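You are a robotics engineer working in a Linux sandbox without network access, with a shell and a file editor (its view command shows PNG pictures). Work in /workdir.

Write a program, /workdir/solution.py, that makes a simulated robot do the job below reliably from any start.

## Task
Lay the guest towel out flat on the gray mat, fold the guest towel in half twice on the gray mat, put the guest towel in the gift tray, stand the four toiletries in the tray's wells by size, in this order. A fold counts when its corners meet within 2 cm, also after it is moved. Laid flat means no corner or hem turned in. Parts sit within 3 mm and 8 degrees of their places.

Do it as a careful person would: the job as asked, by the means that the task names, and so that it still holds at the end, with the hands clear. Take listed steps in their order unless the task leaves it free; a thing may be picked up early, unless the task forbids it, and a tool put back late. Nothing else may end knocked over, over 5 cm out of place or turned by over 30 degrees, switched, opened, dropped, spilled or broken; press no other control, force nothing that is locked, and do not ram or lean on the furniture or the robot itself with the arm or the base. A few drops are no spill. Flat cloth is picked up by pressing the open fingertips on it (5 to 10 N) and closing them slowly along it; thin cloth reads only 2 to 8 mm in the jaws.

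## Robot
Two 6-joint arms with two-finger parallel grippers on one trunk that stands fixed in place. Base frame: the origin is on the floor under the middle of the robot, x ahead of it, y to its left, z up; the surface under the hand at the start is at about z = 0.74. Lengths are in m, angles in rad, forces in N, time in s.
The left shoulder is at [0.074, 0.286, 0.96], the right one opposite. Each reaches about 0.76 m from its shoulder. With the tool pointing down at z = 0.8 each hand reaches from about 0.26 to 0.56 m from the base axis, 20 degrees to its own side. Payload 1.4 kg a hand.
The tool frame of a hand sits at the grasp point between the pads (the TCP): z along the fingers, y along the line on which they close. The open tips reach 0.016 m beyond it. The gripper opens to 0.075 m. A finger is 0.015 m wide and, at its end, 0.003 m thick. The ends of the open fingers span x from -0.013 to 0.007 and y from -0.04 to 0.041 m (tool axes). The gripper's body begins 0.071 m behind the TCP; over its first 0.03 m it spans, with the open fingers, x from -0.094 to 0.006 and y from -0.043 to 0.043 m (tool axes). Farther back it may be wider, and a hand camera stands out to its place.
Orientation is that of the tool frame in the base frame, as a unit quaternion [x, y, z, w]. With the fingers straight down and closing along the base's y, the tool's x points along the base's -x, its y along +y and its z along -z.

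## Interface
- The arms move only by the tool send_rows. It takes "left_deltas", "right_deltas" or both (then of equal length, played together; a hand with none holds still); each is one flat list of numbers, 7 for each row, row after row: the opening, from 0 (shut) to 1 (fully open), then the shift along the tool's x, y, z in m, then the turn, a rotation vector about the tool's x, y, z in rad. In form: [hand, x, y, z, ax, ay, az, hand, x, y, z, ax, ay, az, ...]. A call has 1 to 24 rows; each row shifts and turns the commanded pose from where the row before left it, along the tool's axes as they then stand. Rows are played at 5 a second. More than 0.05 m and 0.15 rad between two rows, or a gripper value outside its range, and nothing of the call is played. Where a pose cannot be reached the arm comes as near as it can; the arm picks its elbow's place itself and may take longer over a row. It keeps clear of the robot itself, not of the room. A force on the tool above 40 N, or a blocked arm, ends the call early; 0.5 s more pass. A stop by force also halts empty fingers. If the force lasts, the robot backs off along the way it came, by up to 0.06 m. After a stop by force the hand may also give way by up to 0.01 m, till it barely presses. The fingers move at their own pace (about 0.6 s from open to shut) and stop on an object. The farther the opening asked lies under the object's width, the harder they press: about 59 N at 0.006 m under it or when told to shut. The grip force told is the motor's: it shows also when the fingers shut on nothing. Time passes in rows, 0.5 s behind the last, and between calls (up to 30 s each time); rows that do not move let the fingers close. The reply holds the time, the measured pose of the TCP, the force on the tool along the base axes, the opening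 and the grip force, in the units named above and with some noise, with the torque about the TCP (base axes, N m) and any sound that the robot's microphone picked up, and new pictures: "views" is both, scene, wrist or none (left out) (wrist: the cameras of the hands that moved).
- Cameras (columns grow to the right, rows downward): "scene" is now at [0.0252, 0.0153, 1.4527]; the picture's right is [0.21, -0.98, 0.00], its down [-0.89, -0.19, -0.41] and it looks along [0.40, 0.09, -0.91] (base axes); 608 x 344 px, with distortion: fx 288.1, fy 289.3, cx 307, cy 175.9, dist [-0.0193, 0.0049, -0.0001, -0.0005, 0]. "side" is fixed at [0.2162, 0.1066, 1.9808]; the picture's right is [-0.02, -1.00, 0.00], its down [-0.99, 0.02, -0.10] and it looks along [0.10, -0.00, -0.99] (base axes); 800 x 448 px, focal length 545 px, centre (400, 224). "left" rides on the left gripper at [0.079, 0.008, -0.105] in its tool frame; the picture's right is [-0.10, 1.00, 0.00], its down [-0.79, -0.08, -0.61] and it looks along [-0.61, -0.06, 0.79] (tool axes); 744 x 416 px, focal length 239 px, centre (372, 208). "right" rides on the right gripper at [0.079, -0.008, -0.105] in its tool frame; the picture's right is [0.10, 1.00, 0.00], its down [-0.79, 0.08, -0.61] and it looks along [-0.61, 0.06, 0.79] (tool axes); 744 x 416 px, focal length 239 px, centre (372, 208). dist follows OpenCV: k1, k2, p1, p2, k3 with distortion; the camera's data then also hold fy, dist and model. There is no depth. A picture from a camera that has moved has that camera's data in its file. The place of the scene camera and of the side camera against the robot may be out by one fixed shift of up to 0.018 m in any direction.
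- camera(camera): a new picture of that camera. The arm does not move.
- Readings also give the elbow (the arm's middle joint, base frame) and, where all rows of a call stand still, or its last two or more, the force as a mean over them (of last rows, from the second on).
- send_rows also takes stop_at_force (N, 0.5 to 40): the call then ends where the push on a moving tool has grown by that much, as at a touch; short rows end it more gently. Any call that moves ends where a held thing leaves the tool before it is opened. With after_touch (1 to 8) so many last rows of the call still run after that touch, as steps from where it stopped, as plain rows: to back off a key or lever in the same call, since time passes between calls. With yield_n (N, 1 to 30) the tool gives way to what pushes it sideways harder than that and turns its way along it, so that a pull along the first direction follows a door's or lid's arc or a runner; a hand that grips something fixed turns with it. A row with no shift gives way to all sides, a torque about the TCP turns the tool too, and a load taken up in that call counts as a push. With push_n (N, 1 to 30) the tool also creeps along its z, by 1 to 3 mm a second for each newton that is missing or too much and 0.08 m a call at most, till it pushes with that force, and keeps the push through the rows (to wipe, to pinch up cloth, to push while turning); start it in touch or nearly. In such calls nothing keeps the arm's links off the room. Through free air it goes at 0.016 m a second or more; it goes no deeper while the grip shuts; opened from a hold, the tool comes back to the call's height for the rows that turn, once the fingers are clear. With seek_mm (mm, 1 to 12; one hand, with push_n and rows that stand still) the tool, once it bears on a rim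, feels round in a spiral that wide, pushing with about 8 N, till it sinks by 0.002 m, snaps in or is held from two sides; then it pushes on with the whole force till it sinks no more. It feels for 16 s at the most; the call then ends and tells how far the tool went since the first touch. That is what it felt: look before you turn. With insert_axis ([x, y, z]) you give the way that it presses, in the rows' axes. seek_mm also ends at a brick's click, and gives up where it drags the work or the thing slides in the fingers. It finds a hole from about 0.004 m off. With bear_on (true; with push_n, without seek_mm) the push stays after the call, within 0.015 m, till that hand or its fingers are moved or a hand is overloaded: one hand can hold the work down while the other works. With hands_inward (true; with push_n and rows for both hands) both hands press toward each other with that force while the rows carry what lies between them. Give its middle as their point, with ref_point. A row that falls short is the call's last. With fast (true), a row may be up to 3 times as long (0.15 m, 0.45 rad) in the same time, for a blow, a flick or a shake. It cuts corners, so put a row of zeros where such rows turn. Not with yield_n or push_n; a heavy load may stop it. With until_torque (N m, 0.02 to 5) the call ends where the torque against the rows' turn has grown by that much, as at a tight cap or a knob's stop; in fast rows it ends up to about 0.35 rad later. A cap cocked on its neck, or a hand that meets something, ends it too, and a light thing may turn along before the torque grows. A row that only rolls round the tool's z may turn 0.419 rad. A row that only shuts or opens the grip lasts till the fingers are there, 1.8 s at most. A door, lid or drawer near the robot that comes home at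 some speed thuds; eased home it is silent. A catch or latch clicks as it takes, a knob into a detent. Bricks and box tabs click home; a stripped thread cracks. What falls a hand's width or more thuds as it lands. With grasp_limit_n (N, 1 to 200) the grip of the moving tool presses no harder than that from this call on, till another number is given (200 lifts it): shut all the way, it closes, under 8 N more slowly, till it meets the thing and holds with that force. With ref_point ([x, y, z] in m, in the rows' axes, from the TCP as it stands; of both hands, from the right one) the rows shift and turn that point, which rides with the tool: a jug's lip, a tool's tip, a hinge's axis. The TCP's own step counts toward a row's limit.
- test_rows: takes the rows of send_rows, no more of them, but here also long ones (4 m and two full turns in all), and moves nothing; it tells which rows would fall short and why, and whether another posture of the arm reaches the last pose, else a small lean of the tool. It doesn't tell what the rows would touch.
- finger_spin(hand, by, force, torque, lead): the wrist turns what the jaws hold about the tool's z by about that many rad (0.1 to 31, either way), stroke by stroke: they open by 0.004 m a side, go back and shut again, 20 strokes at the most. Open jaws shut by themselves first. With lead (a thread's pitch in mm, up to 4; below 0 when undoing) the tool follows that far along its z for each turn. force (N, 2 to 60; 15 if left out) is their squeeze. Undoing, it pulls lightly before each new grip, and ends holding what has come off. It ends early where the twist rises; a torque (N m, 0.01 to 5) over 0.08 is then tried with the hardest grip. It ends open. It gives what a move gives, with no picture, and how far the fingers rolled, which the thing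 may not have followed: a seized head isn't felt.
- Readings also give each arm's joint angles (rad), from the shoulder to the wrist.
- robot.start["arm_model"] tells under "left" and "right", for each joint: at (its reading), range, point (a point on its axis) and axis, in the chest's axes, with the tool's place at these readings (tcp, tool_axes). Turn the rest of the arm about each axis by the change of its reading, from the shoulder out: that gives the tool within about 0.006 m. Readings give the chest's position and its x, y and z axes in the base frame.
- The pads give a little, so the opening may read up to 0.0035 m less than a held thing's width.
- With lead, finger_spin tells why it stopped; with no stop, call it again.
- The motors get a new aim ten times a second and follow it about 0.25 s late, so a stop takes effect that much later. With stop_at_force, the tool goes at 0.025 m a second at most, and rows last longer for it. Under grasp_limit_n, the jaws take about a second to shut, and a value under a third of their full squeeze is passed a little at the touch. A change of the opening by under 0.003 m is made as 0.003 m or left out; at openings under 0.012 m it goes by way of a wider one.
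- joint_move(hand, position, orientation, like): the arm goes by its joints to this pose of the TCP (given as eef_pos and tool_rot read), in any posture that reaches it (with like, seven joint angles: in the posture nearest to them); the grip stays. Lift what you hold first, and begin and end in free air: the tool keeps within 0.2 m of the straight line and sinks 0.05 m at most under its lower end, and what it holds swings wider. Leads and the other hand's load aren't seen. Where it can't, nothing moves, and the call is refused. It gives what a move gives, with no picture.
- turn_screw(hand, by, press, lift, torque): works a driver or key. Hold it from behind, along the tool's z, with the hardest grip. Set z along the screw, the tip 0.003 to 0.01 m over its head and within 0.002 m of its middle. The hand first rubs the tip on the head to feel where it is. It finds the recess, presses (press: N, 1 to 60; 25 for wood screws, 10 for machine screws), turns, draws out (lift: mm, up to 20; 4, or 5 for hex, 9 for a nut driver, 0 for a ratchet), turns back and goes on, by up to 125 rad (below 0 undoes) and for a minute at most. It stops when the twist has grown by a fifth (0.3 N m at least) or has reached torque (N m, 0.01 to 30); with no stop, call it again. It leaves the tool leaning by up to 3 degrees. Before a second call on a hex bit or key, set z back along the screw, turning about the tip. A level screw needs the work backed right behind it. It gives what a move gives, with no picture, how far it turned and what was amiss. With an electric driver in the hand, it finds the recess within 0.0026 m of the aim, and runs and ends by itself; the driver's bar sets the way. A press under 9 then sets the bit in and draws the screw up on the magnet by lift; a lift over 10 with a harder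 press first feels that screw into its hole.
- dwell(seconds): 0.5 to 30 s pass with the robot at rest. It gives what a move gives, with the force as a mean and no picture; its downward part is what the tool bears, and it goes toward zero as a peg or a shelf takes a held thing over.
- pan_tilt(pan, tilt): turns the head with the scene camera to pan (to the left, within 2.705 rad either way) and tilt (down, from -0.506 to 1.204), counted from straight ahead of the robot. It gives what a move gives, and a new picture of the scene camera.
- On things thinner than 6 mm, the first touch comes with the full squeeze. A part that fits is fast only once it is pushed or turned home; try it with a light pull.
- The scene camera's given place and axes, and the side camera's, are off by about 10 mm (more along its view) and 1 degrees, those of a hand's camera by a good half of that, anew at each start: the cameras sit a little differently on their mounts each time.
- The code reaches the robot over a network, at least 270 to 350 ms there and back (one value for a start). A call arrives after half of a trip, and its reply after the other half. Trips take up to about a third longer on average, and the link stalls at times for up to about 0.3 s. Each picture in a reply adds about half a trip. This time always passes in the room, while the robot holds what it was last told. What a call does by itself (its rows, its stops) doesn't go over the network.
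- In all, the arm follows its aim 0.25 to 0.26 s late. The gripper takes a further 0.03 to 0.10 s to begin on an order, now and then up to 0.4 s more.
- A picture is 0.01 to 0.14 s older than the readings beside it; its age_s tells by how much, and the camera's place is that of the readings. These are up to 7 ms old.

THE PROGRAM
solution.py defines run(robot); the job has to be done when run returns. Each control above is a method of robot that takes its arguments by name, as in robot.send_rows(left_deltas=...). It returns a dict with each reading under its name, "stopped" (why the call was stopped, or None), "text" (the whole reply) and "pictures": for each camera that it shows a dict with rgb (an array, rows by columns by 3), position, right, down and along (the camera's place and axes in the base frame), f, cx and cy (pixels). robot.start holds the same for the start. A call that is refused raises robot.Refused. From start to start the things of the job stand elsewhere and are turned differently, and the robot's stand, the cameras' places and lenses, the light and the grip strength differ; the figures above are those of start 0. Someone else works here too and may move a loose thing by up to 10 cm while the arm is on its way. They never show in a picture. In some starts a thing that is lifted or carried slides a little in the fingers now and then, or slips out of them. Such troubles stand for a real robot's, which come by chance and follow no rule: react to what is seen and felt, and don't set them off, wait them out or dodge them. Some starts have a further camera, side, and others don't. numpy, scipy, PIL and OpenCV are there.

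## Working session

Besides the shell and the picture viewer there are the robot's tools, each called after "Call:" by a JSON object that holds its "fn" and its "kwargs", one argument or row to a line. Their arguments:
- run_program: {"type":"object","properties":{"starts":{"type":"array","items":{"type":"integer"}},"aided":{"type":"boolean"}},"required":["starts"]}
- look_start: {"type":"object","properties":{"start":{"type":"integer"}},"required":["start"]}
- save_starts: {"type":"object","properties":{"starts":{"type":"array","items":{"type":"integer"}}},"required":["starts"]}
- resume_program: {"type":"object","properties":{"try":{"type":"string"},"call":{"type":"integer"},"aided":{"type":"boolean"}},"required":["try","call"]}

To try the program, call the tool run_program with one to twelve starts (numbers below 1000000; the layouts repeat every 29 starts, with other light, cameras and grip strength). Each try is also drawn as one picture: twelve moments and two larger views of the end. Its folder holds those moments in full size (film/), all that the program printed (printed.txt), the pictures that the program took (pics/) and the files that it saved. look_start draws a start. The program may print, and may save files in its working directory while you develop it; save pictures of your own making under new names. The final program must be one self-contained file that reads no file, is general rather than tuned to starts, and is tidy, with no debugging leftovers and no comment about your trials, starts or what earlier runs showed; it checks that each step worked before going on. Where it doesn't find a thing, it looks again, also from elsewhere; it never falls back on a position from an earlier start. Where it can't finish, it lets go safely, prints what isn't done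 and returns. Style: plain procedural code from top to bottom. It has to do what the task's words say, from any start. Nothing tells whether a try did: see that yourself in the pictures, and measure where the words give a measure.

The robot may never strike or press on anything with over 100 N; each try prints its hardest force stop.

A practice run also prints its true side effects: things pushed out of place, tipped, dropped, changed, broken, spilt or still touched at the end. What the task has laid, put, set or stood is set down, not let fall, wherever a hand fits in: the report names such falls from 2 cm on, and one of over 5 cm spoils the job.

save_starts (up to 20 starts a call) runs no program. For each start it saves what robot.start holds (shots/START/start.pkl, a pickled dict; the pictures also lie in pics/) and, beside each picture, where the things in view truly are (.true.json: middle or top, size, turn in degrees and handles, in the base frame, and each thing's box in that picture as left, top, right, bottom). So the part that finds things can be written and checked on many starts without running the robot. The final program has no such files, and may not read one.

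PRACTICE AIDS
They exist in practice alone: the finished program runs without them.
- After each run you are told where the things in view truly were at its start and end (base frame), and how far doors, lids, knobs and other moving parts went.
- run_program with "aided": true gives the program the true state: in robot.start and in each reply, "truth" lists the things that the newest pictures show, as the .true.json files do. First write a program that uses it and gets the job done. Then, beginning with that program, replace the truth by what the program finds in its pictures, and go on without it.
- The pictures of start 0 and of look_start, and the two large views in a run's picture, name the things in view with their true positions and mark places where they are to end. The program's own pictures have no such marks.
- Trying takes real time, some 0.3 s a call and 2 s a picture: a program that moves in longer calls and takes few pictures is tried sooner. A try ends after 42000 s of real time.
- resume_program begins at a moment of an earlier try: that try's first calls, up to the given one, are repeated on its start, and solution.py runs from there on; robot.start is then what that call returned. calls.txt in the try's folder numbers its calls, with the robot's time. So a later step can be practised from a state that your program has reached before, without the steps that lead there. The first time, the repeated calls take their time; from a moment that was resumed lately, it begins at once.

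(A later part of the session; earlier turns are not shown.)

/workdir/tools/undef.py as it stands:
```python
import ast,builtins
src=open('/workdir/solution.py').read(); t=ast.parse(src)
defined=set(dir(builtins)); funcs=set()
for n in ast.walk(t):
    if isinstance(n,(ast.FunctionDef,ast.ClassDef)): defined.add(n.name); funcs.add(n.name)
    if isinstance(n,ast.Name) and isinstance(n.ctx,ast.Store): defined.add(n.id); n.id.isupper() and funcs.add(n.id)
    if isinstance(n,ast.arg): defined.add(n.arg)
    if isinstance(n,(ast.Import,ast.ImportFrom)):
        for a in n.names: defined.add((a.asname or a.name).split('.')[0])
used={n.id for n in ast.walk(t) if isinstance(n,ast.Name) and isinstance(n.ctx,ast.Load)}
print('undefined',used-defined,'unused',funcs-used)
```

```bash
cd /workdir && python tools/strip.py && python tools/undef.py; diff tmp/sol_055.py solution.py; cat src/x23.py
```

```text
2676 lines; longest 161
undefined {'trouble'} unused set()
164c164,165
<     state.update(robot=robot, reply=robot.start, head=np.zeros(6), cast={}, solids={}, things={}, berth=0.0, fetches=0, began=time.monotonic())
---
>     state.update(robot=robot, reply=robot.start, began=time.monotonic(), head=np.zeros(6), cast={}, solids={}, things={})
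>     state.update(berth=0.0, fetches=0, sighting=None)
2161c2162
< NUDGES = np.array([[0, 0], [1, 0], [-1, 0], [0, 1], [0, -1]]) * 0.002
---
> NUDGES = np.array([[0, 0], [1, 0], [-1, 0], [0, 1], [0, -1], [2, 0], [-2, 0], [3, 0], [-3, 0]]) * 0.002
2379c2380,2382
<     """Where the hand's newest picture shows the bottom of a toiletry's well, or None."""
---
>     """Where the hand's newest picture shows the bottom of a toiletry's well, or None.
> 
>     The camera's error in height and tilt is fitted too. It is kept from a picture nearby, since a closer one shows less."""
2380a2384,2386
>     line = view["p"] + np.outer([0.0, 0.2], view["R"][:, 2])
>     known = state["sighting"] is not None and length(line - state["sighting"][0]).max() < 0.06
>     error, spread = (state["sighting"][1], [0.001, 0.003, 0.003]) if known else (np.zeros(3), [0.005, 0.012, 0.012])
2387c2393
<             x, counts = fit_outlines([(sight, range(6))], np.append(pose, [0, 0, 0]), [0.015, 0.015, 0.05, 0.005, 0.012, 0.012], (16, 11, 8, 5, 3, 2))
---
>             x, counts = fit_outlines([(sight, range(6))], np.append(pose, error), [0.015, 0.015, 0.05, *spread], (16, 11, 8, 5, 3, 2))
2390c2396
<                 fitted = sight(x)[0]
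---
>                 fitted, state["sighting"] = sight(x)[0], (line, x[3:])
2391a2398
>     state["sighting"] = None
2400c2407
<     for _ in range(20):
---
>     for _ in range(4 * len(NUDGES)):

DEV_VIEWS,DEV_SCENE,DEV_BOTH=None,None,'wrist'
def now(): return state['reply']['time_s']
def spent(): return 0.0
def dev_strip(): tw('fold1')
def dev_stack(found,corner,axes,cost): tw('peek'); log('stack',None if found is None else (np.round(corner+found[0]@axes,4).tolist(),round(float(found[1]),2)),axes.tolist(),round(cost,2))
def run(robot):
    import re
    try:
        robot=Spy(robot); begin(robot); job=next_job(); t=now(); job['run']='%s_start%d'%({4940:'039',5006:'040',5210:'041'}[startno()],startno()); restore(job['run']); log(job); print(job)
        Q=[l for l in open(f"/workdir/runs/{job['run']}/log.txt") if re.match(r'\[\d+\] packet',l) and int(l[1:l.index(']')])<=t+1]
        state['open']=float(re.search(r'packet \[(.*?)\]',Q[-1])[1].split()[2])+job.get('turned',0)
        state.update(place=work_place(),berth=0.015,guesses=first_guesses())
        exec(job.get('code',''),globals()); P.update(job.get('P',{}))
        tw('fold2'); take_stock.__globals__['take_stock']=lambda s:s
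        lies=put_in_tray(); log('STATE',lies); let_go()
        if lies=='in the tray':
            rim,pose,half,regular=folded_outline(PACKET_HALF,state['open'],0.016); tw('after tray')
            local=in_frame(rim,state['tray'])-COMPARTMENT; low,high=np.percentile(local,[2,98],axis=0)
            log('lies',in_frame(pose,state['expect']),wrap(pose[2]-state['expect'][2]),low+COMPARTMENT_HALF,COMPARTMENT_HALF-high)

    except SystemExit: pass
    except Exception:
        import traceback; log('ERROR',traceback.format_exc()); print(traceback.format_exc()[-400:])
P=dict(depth=0.06,inset=0.035,tilt=0.0,rise=0.0,squeeze=10,short=False,extra=0.0)
def packet_grip(make, pose, half, side, floor):
    grip = make(from_frame(half - [0, P['inset']], pose), -ray(pose[2]), side, P['depth'] if make is clamp else 0.047, 4, play=0.1, floor=floor)
    if make is clamp: grip['tilt']=P['tilt']; grip['rise']+=P['rise']; grip['jaw']=min(grip['jaw']+P['extra'],JAW)
    if floor > MAT_TOP:
        grip["jaw"] = grip["depth"] + 0.008
    return {**grip, "pose": pose, "hang": 2 * half[0] - P['depth'] - 0.01, "cant": 0.75}
def handy_pose(pose,half,options): return pose,99
real_carry_packet=carry_packet
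def carry_packet(hand,grip,end):
    if not P['short']: return real_carry_packet(hand,grip,end)
    tw('nipped'); hang=end['hang']
    carry({hand: [hover(grip, *stop) for stop in ((0.005, 0.04, 0.6), (0.25 * hang, 0.7 * hang, 0.4))]}, 0.03,'wrist'); log('hanging',grip_width(hand)); print(grip_width(hand))
    raise SystemExit

real_strain=landing_strain
def landing_strain(hand,end):
    c=real_strain(hand,end)
    if 'slope' in P: end['slope']=P['slope']
    return c
```

```bash
cd /workdir && sed -n 1,520p solution.py
```

```text
import re
import time

import numpy as np
import cv2
from scipy import ndimage
from scipy.spatial import cKDTree
from scipy.spatial.transform import Rotation

HANDS = ("left", "right")
SIDE = {"left": 1.0, "right": -1.0}
UP = np.array([0.0, 0.0, 1.0])
JAW = 0.075
TIP = 0.016
TABLE = 0.74

state = {}


def unit(v):
    v = np.asarray(v, float)
    return v / np.maximum(np.linalg.norm(v, axis=-1, keepdims=True), 1e-12)


def length(v):
    return np.linalg.norm(v, axis=-1)


def turn(vector):
    return cv2.Rodrigues(np.asarray(vector, float))[0]


def turn_vector(matrix):
    return Rotation.from_matrix(matrix).as_rotvec()


def wrap(angle, period=2 * np.pi):
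    return (angle + period / 2) % period - period / 2


def heading(v):
    return float(np.arctan2(v[1], v[0]))


def ray(angle):
    return np.stack([np.cos(angle), np.sin(angle)], -1)


def left_of(v):
    return np.asarray(v)[..., 1::-1] * [-1, 1]


def at(xy, z):
    xy = np.asarray(xy, float)[..., :2]
    return np.concatenate([xy, np.zeros_like(xy[..., :1]) + np.asarray(z)[..., None]], -1)


# ---------------------------------------------------------------- the arms

LOW = np.array([-2.58, -1.535, 0.035, -1.535, 0.035, -2.059])
HIGH = np.array([3.02, 2.059, 3.054, 1.535, 3.106, 2.059])
UPPER_ARM, FOREARM, CROOK = 0.264, np.hypot(0.245, 0.06), np.arctan2(0.06, 0.245)
WRIST = np.array([-0.044, 0.0, -0.1664])


def arm_base(hand):
    return np.array([0.06, 0.3 * SIDE[hand]])


def bearing(hand, p):
    return heading(np.asarray(p)[:2] - arm_base(hand))


def tool_axes(yaw, tilt=0.0, toward=0.0):
    """Fingers down, turned by yaw, then leaned so that they point toward a heading."""
    lean = turn(np.array([np.sin(toward), -np.cos(toward), 0.0]) * tilt)
    return lean @ turn(UP * yaw) @ np.diag([-1.0, 1.0, -1.0])


def joint_angles(hand, p, R):
    """Joint angles for tool poses (any leading shape), and the arm's spare length."""
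    wrist = p + R @ WRIST
    d = wrist[..., :2] - arm_base(hand)
    azimuth = np.arctan2(d[..., 1], d[..., 0])
    out = at(ray(azimuth), 0.0)
    across = at(left_of(out), 0.0)
    z = R[..., 2]
    pitch = np.arctan2((z * out).sum(-1), z[..., 2]) % (2 * np.pi)
    hinge = out * np.cos(pitch)[..., None] - UP * np.sin(pitch)[..., None]
    swing = np.arcsin(np.clip((z * across).sum(-1), -1, 1))
    roll = np.arctan2(-(hinge * R[..., 1]).sum(-1), (hinge * R[..., 0]).sum(-1))
    r = length(d) - 0.02 - 0.074 * np.sin(pitch)
    h = wrist[..., 2] - 0.96 - 0.074 * np.cos(pitch)
    span = np.hypot(r, h)
    bend = np.arccos(np.clip((span ** 2 - UPPER_ARM ** 2 - FOREARM ** 2) / (2 * UPPER_ARM * FOREARM), -1, 1))
    shoulder = np.arctan2(r, h) - np.arctan2(FOREARM * np.sin(bend), UPPER_ARM + FOREARM * np.cos(bend))
    elbow = bend + CROOK
    s = SIDE[hand]
    q = np.stack([-s * azimuth, shoulder, elbow, pitch - shoulder - elbow, np.pi / 2 + s * swing, -s * roll], -1)
    return q, UPPER_ARM + FOREARM - span


def reach_margin(hand, p, R):
    """How far inside its limits the arm is at these poses, in rad; below zero is out of reach."""
    q, spare = joint_angles(hand, p - state["error"][hand][7:10], R)
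    q -= state["error"][hand][:6] * [-SIDE[hand], 1, 1, 1, -SIDE[hand], -SIDE[hand]]
    return np.minimum(np.minimum(q - LOW, HIGH - q).min(-1), spare * 10)


def joint_lines(hand, p, R):
    """Each joint's axis, a point on it, and the lever at which the hand's weight bends it."""
    q = joint_angles(hand, p, R)[0]
    out = at(ray(-SIDE[hand] * q[0]), 0.0)
    across = at(left_of(out), 0.0)
    pitches = np.array([np.pi / 2, q[1], q[1] + q[2] - CROOK, q[1:4].sum(), q[1:4].sum() + np.pi / 2])
    links = np.outer(np.sin(pitches), out) + np.outer(np.cos(pitches), UP)
    points = at(arm_base(hand), 0.96) + np.cumsum(links * [[0.02], [UPPER_ARM], [FOREARM], [0.074], [0]], 0)
    points = np.vstack([at(arm_base(hand), 0.96), points])
    levers = (points[5] + 0.05 * R[:, 2] - points) @ out * [0, 1, 1, 1, 0, 0]
    return [UP, across, across, across, links[4], R[:, 2]], points, levers


def true_pose(hand, p, R, error=None, lines=None):
    """Where the tool really is at a reading; error holds six joint offsets, a sag and a shift."""
    error = state["error"][hand] if error is None else error
    axes, points, levers = lines or joint_lines(hand, p, R)
    for k in range(5, -1, -1):
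        bent = turn(axes[k] * (error[k] + error[6] * levers[k]))
        p, R = points[k] + bent @ (p - points[k]), bent @ R
    return p + error[7:10], R


def reading_for(hand, p, R):
    """The reading at which the tool really is at this pose."""
    read_p, read_R = p, R
    for _ in range(4):
        got_p, got_R = true_pose(hand, read_p, read_R)
        read_p, read_R = read_p + p - got_p, turn(turn_vector(R @ got_R.T)) @ read_R
    return read_p, read_R


# ---------------------------------------------------------------- moving

def reading(hand, reply=None):
    reply = reply or state["reply"]
    return np.array(reply[hand + "_eef_pos"]), Rotation.from_quat(reply[hand + "_tool_rot"]).as_matrix()


def measured(hand):
    return true_pose(hand, *reading(hand))


def fingertip(hand):
    p, R = measured(hand)
    return p + R[:, 2] * TIP


def grip_width(hand):
    return state["reply"][hand + "_grip_width"]


def begin(robot):
    state.clear()
    state.update(robot=robot, reply=robot.start, began=time.monotonic(), head=np.zeros(6), cast={}, solids={}, things={})
    state.update(berth=0.0, fetches=0, sighting=None)
    state["error"] = {h: np.zeros(13) for h in HANDS}
    state["mount"] = {h: np.zeros(3) for h in HANDS}
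    state["sent"] = {h: reading(h) for h in HANDS}
    state["aim"] = {h: reading(h) for h in HANDS}
    state["jaw"] = {h: min(grip_width(h), JAW) for h in HANDS}


def spent():
    """The share of its time that the job has used."""
    return max(state["reply"]["time_s"] / 7000, (time.monotonic() - state["began"]) / 36000)


def step(p=None, R=None, jaw=None, rows=1):
    """One leg of a path; what is left out stays as it was."""
    return p, R, jaw, rows


def move(paths, speed=0.045, views=None, **options):
    """Play paths of equally many legs, one for each hand that moves; speed is in m a row.

    Returns whether they were played to their end."""
    fast = speed > 0.045
    spin = 0.33 if fast else 0.125
    poses = {h: [(*state["aim"][h], state["jaw"][h])] for h in paths}
    for legs in zip(*paths.values()):
        ends, count = {}, 1
        for hand, (p, R, jaw, rows) in zip(paths, legs):
            p0, R0, jaw0 = poses[hand][-1]
            shift = np.zeros(3) if p is None else np.asarray(p, float) - p0
            twist = np.zeros(3) if R is None else turn_vector(R0.T @ R)
            ends[hand] = shift, twist, 0.0 if jaw is None else jaw - jaw0
            count = max(count, rows, int(np.ceil(max(length(shift) / speed, length(twist) / spin) - 1e-6)))
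        for hand, (shift, twist, widen) in ends.items():
            p0, R0, jaw0 = poses[hand][-1]
            poses[hand] += [(p0 + shift * t, R0 @ turn(twist * t), jaw0 + widen * t)
                            for t in np.arange(1, count + 1) / count]
    total, first, misses = len(next(iter(poses.values()))) - 1, 0, 0
    while first < total:
        last = min(first + 24, total)
        call, sent = dict(options), {}
        for hand, track in poses.items():
            rows, sent[hand] = [], [state["sent"][hand]]
            for before, (p, R, jaw) in zip(track[first:last], track[first + 1:last + 1]):
                p0, R0 = sent[hand][-1]
                still = length(p - before[0]) < 1e-9 and np.abs(R - before[1]).max() < 1e-9
                p1, R1 = (p0, R0) if still else reading_for(hand, p, R)
                shift, twist = R0.T @ (p1 - p0), turn_vector(R0.T @ R1) * (not still)
                scale = 1 / max(1, length(shift) / (0.149 if fast else 0.0495), length(twist) / (0.44 if fast else 0.148))
                rows += [np.clip(jaw / JAW, 0, 1), *shift * scale, *twist * scale]
                sent[hand].append((p0 + R0 @ shift * scale, R0 @ turn(twist * scale)))
            call[hand + "_deltas"] = [float(v) for v in rows]
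        if fast:
            call["fast"] = True
        if views and last == total:
            call["views"] = views
        reply = state["reply"] = state["robot"].send_rows(**call)
        short = {h: int(row) for h, row in re.findall(r"(left|right) hand out of reach.*?row (\d+)", reply["text"])}
        played = min(short.values(), default=last - first)
        for hand, track in poses.items():
            state["sent"][hand] = sent[hand][played]
            state["aim"][hand], state["jaw"][hand] = track[first + played][:2], track[first + played][2]
            p, R = reading(hand)
            astray = length(p - sent[hand][played][0]) > (0.05 if state["jaw"][hand] == 0 else 0.03)
            if reply["stopped"] or hand in short or "push_n" in options or astray:
                row = np.argmin([length(q - p) + 0.1 * length(turn_vector(R.T @ Q)) - 1e-6 * k
                                 for k, (q, Q) in enumerate(sent[hand])])
                state["sent"][hand] = p, R if hand in short or reply["stopped"] else sent[hand][row][1]
                state["aim"][hand] = true_pose(hand, *state["sent"][hand])
                if reply["stopped"]:
                    state["jaw"][hand] = track[first + max(row, 1)][2]
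        first, misses = first + max(played, 1), misses + bool(short)
        if reply["stopped"] or misses > 8:
            return False
    return all(length(state["aim"][h][0] - track[-1][0]) < 0.015 for h, track in poses.items()) or not short


def correct(goals, views=None, gain=1.0):
    """Aim the soft arms past their goals (position and axes) by what they miss.

    Each joint comes to rest from the same side every time, so that its friction repeats."""
    paths = {}
    for hand, (p, R) in goals.items():
        (now_p, now_R), (aim_p, aim_R) = measured(hand), state["aim"][hand]
        shift, twist = p - now_p, turn_vector(R @ now_R.T)
        aim_p = aim_p + shift * min(gain, 0.04 / max(length(shift), 1e-9))
        aim_R = turn(twist * min(0.8 * gain, 0.15 / max(length(twist), 1e-9))) @ aim_R
        back = true_pose(hand, aim_p, aim_R, np.array([1, -1, -1, 1, -1, 1, 0, 0, 0, 0]) * 0.012)
        paths[hand] = [step(*back, rows=2), step(), step(aim_p, aim_R, rows=2), step(rows=3)]
    return move(paths, views=views)


def settle(goals, within=0.002, tries=2):
    for _ in range(tries):
        off = {h: (p, R) for h, (p, R) in goals.items()
               if length(p - measured(h)[0]) > within or length(turn_vector(R @ measured(h)[1].T)) > 0.025}
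        if not off or not correct(off):
            break


# ---------------------------------------------------------------- cameras

LIGHT, WARM, TRAY = range(3)
FINGER = np.array([[0.007, 0, 0.016], [-0.007, 0, 0.016], [0.007, 0.003, 0.016], [-0.007, 0.003, 0.016],
                   [0.003, 0.009, -0.007], [0.014, 0, -0.066], [0.01, 0.024, -0.066],
                   [-0.06, 0, -0.058], [-0.05, 0.024, -0.066]])
NEAR_TIP = np.array([0.007, 0.0, 0.015])


def picture(name, reply=None):
    """A picture with its camera's data, as the robot tells them."""
    reply = reply or state["reply"]
    shown = reply["pictures"][name]
    view = dict(name=name, rgb=shown["rgb"], dist=shown.get("dist"),
                f=np.array([shown["f"], shown.get("fy", shown["f"])]), c=np.array([shown["cx"], shown["cy"]]) - 0.5)
    p, R = np.array(shown["position"], float), np.column_stack([shown["right"], shown["down"], shown["along"]])
    if name in HANDS:
        tool_p, tool_R = view["reading"] = reading(name, reply)
        view.update(lines=joint_lines(name, tool_p, tool_R), jaw=reply[name + "_grip_width"])
        p, R = tool_R.T @ (p - tool_p), tool_R.T @ R
    view["told"] = p, R
    return placed(view)


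def placed(view, error=None):
    """The picture with its camera put where it really is."""
    name, (p, R) = view["name"], view["told"]
    if name not in HANDS:
        error = state["head"] if error is None else error
        return {**view, "p": p + error[3:], "R": turn(error[:3]) @ R}
    error = state["error"][name] if error is None else error
    tool_p, tool_R = true_pose(name, *view["reading"], error, view["lines"])
    askew = turn(error[10:])
    p = NEAR_TIP + askew @ (p + state["mount"][name] - NEAR_TIP)
    return {**view, "p": tool_p + tool_R @ p, "R": tool_R @ askew @ R, "tool": (tool_p, tool_R)}


def nudged(view, change):
    """The picture with its camera, and its hand, turned about the camera and shifted."""
    askew = turn(change[:3])
    moved = {**view, "p": view["p"] + change[3:], "R": askew @ view["R"]}
    if "tool" in view:
        moved["tool"] = moved["p"] + askew @ (view["tool"][0] - view["p"]), askew @ view["tool"][1]
    return moved


def look(name):
    """A new picture, with its colours worked out."""
    state["reply"] = {**state["reply"], **state["robot"].camera(camera=name)}
    return seen(name)


def seen(name, reply=None):
    return with_colours(picture(name, reply))


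def distort(view, xy):
    if view["dist"] is None:
        return xy
    k1, k2, p1, p2, k3 = view["dist"]
    x, y = xy[..., 0], xy[..., 1]
    r = np.minimum(x * x + y * y, 4.0)
    gain = 1 + r * (k1 + r * (k2 + r * k3))
    return np.stack([x * gain + 2 * p1 * x * y + p2 * (r + 2 * x * x),
                     y * gain + 2 * p2 * x * y + p1 * (r + 2 * y * y)], -1)


def project(view, points):
    local = (np.asarray(points) - view["p"]) @ view["R"]
    return distort(view, local[..., :2] / np.maximum(local[..., 2:], 1e-3)) * view["f"] + view["c"]


def rays(view, pixels):
    shown = (np.asarray(pixels, float) - view["c"]) / view["f"]
    xy = shown
    for _ in range(4):
        xy = xy + shown - distort(view, xy)
    return np.concatenate([xy, np.ones_like(xy[..., :1])], -1) @ view["R"].T


def on_level(view, pixels, z):
    d = rays(view, pixels)
    return view["p"] + d * (z - view["p"][2]) / np.minimum(d[..., 2:], -1e-3)


def sample(image, pixels, outside=0.0):
    """The image's values at these pixels (any leading shape)."""
    return ndimage.map_coordinates(image, [pixels[..., 1], pixels[..., 0]], output=np.float32, order=1, cval=outside)


def covered(view, points):
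    """The pixels that the hull of these points covers."""
    mask = np.zeros(view["rgb"].shape[:2], np.uint8)
    pixels = np.round(np.clip(project(view, points), -5000, 5000)).astype(np.int32)
    cv2.fillConvexPoly(mask, cv2.convexHull(pixels.reshape(-1, 2)), 1)
    return mask > 0


def grown(mask, pixels):
    disc = cv2.getStructuringElement(cv2.MORPH_ELLIPSE, (2 * abs(pixels) + 1,) * 2)
    return (cv2.dilate if pixels > 0 else cv2.erode)(mask.astype(np.uint8), disc) > 0


def finger_points(jaw, side):
    return (FINGER + [0, jaw / 2, 0]) * [1, side, 1]


def ramp(value, low, high):
    return np.clip((value - low) / (high - low), 0, 1)


def with_colours(view):
    """Add lightness, red and yellow tint (zero on the mat), and what the camera's own hand hides."""
    level = np.log(cv2.GaussianBlur(view["rgb"].astype(np.float32), (0, 0), 0.7) + 6)
    light, red, yellow = level.mean(2), level[..., 0] - level[..., 1], level[..., 1] - level[..., 2]
    gray = (np.hypot(red, yellow) < 0.17) & (light >= np.median(light))
    guess = (np.median(red[gray]), np.median(yellow[gray])) if gray.any() else (0.0, 0.0)
    cast = state["cast"].get(view["name"], guess)
    red, yellow = red - cast[0], yellow - cast[1]
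    hidden = np.zeros(light.shape, bool)
    if view["name"] in HANDS:
        p, R = view["tool"]
        body = np.array([[0.006, y, z] for y in (-0.05, 0.05) for z in (-0.058, -0.11)])
        for part in (finger_points(view["jaw"], 1), finger_points(view["jaw"], -1), body):
            hidden |= covered(view, p + part @ R.T)
        hidden = grown(hidden, 4)
    brown = ramp(red, 0.06, 0.16) * ramp(1.1 * red - yellow, -0.02, 0.06) * ramp(yellow, -0.02, 0.04)
    maps = [light, 1.5 * np.clip(yellow, 0, 0.6), cv2.GaussianBlur(brown, (0, 0), 0.7)]
    return {**view, "light": light, "red": red, "yellow": yellow, "cast": cast, "hidden": hidden, "maps": maps}


def fingertip_pixels(rgb):
    value = cv2.GaussianBlur(rgb.astype(np.float32), (0, 0), 0.7).max(2)
    tips = []
    for x0, x1 in ((255, 365), (380, 490)):
        part = value[130:260, x0:x1]
        dark, light = np.percentile(part, [8, 80])
        labels, _ = ndimage.label(part < dark + min(0.45 * (light - dark), 35))
        foot = labels[-1][labels[-1] > 0]
        if not len(foot):
            return None
        ys, xs = np.nonzero(labels == np.bincount(foot).argmax())
        if ys.min() < 4:
            return None
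        x = xs[ys <= ys.min() + 2].mean()
        line = ys.min() + np.linspace(-4, 4, 81)
        column = ndimage.map_coordinates(part, [line, np.full(81, x)], order=1)
        tips.append((x + x0, line[np.argmax(column < (column[0] + column[-1]) / 2)] + 130))
    return np.array(tips)


def mount_error(view):
    """How far a hand camera sits off its told place, as the open fingertips show it, or None."""
    pixels = fingertip_pixels(view["rgb"])
    if pixels is None:
        return None
    p, R = view["told"]
    d = rays({**view, "R": R}, pixels)
    span = np.array([0.0, view["jaw"] + 0.0032, 0.0])
    depth = np.linalg.lstsq(np.column_stack([-d[0], d[1]]), span, rcond=None)[0]
    error = NEAR_TIP - p - depth @ d / 2
    return error if length(depth[1] * d[1] - depth[0] * d[0] - span) < 0.002 and length(error) < 0.035 else None


# ---------------------------------------------------------------- fitting outlines

def edge(points, tangents, falling, channel, shown=True):
    """Points of an outline; the picture's channel falls across it toward `falling`."""
    rows = np.zeros((len(points), 11))
    rows[:, :3], rows[:, 3:6], rows[:, 6:9], rows[:, 9], rows[:, 10] = points, tangents, falling, channel, shown
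    return rows


def straight_edge(a, b, falling, channel, shown=True, count=24):
    return edge(a + np.outer(np.linspace(0.03, 0.97, count), b - a), unit(b - a), falling, channel, shown)


def find_edges(view, rows, window):
    """Look across an outline for the picture's edges: pixels, normals, offsets, trust and whether in view."""
    pixels = project(view, rows[:, :3])
    normals = unit(left_of(project(view, rows[:, :3] + 1e-3 * rows[:, 3:6]) - pixels))
    normals *= np.sign(((project(view, rows[:, :3] + 1e-3 * rows[:, 6:9]) - pixels) * normals).sum(1))[:, None]
    along = np.arange(-window - 3, window + 3.1, 0.5)
    track = pixels[:, None] + normals[:, None] * along[:, None]
    blocked = sample(view["hidden"], track, 1.0) > 0
    profile = np.zeros(blocked.shape, np.float32)
    for channel in np.unique(rows[:, 9]).astype(int):
        profile[rows[:, 9] == channel] = sample(view["maps"][channel], track[rows[:, 9] == channel])
    blur = 1.5 + window / 8
    fall = -2.5 * blur * ndimage.gaussian_filter1d(profile, blur, axis=1, order=1)
    fall[ndimage.maximum_filter1d(blocked, int(5 * blur), axis=1)] = 0
    score = np.minimum(fall, 0.5 + 0.1 * fall) * np.exp(-0.7 * (along / window) ** 2)
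    score[(fall < np.roll(fall, 1, 1)) | (fall < np.roll(fall, -1, 1))] = -1
    best = np.argmax(score[:, 4:-4], 1) + 4
    before, peak, after = (fall[np.arange(len(rows)), best + k] for k in (-1, 0, 1))
    offsets = along[best] + np.clip(0.25 * (before - after) / np.minimum(before - 2 * peak + after, -1e-6), -1, 1)
    in_view = rows[:, 10] * ~blocked[:, len(along) // 2] * ((rows[:, :3] - view["p"]) @ view["R"][:, 2] > 0.03)
    return pixels, normals, offsets, ramp(peak, 0.08, 0.3) * in_view, in_view


def fit_outlines(sights, x, spread, windows, centre=None):
    """Fit parameters to pictures. A sight is (outline, indices it depends on); outline(x) gives (view, edge rows).

    Returns the parameters, and for each sight how many points are in view and how many lie on an edge."""
    x = np.array(x, float)
    centre = x.copy() if centre is None else centre
    for window in windows:
        slopes, offsets, trust, counts = [], [], [], []
        for outline, used in sights:
            view, rows = outline(x)
            pixels, normals, offset, weight, in_view = find_edges(view, rows, window)
            slope = np.zeros((len(rows), len(x)))
            for k in used:
                near_view, near_rows = outline(x + 1e-5 * (np.arange(len(x)) == k))
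                slope[:, k] = ((project(near_view, near_rows[:, :3]) - pixels) * normals).sum(1) / 1e-5
            slopes.append(slope * (weight > 0)[:, None])
            offsets.append(offset)
            trust.append(weight)
            counts.append((in_view.sum(), (weight * (np.abs(offset) < 1.5)).sum()))
        J, offset, weight = np.vstack(slopes), np.concatenate(offsets), np.concatenate(trust)
        prior = np.diag((max(window / 2, 1.5) / np.asarray(spread)) ** 2)
        change = np.zeros(len(x))
        for scale in (1.0, 0.6, 0.4, 0.3):
            w = weight / (1 + ((offset - J @ change) / (scale * window)) ** 2) ** 2
            change = np.linalg.solve(J.T @ (J * w[:, None]) + prior, J.T @ (w * offset) - prior @ (x - centre))
        x += change
    return x, np.array(counts)


# ---------------------------------------------------------------- the table

MAT, MAT_TOP = np.array([0.2, 0.45]), 0.7413
PARK = {"left": (np.array([0.09, 0.55, 0.98]), tool_axes(1.4)), "right": (np.array([0.26, -0.48, 0.98]), tool_axes(-0.4))}
TOUR = {"left": [(0.40, 0.30, 0.98, 0.0, 0.45), (0.33, 0.10, 0.94, -1.6, 0.0), (0.25, 0.50, 0.92, -0.6, 0.0),
                 (0.38, 0.46, 0.94, 1.8, 0.25)],
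        "right": [(0.36, -0.33, 0.98, 0.0, 0.45), (0.33, -0.28, 0.94, 1.4, 0.0), (0.26, 0.04, 0.93, 0.2, 0.2),
                  (0.38, 0.10, 0.94, 2.2, 0.55)]}
ARM_SPREAD = np.array([0.012, 0.012, 0.012, 0.06, 0.05, 0.06, 0.03, 0.004, 0.007, 0.005, 0.01, 0.01, 0.01])
PLAY = np.array([0.005] * 3 + [0.001] * 3)
HEAD_SPREAD = np.array([0.015] * 3 + [0.015] * 3)


def plan_grid(cell, low=(0.0, -0.6), high=(0.9, 1.0)):
    return np.stack(np.meshgrid(np.arange(low[0], high[0], cell), np.arange(low[1], high[1], cell), indexing="ij"), -1)


def in_frame(points, pose):
    """Points in the frame of something that lies at pose (x, y, heading)."""
    d = np.asarray(points)[..., :2] - pose[:2]
    return np.stack([d @ ray(pose[2]), d @ left_of(ray(pose[2]))], -1)


def from_frame(points, pose):
    points = np.asarray(points, float)
    return pose[:2] + points[..., :1] * ray(pose[2]) + points[..., 1:2] * left_of(ray(pose[2]))
```

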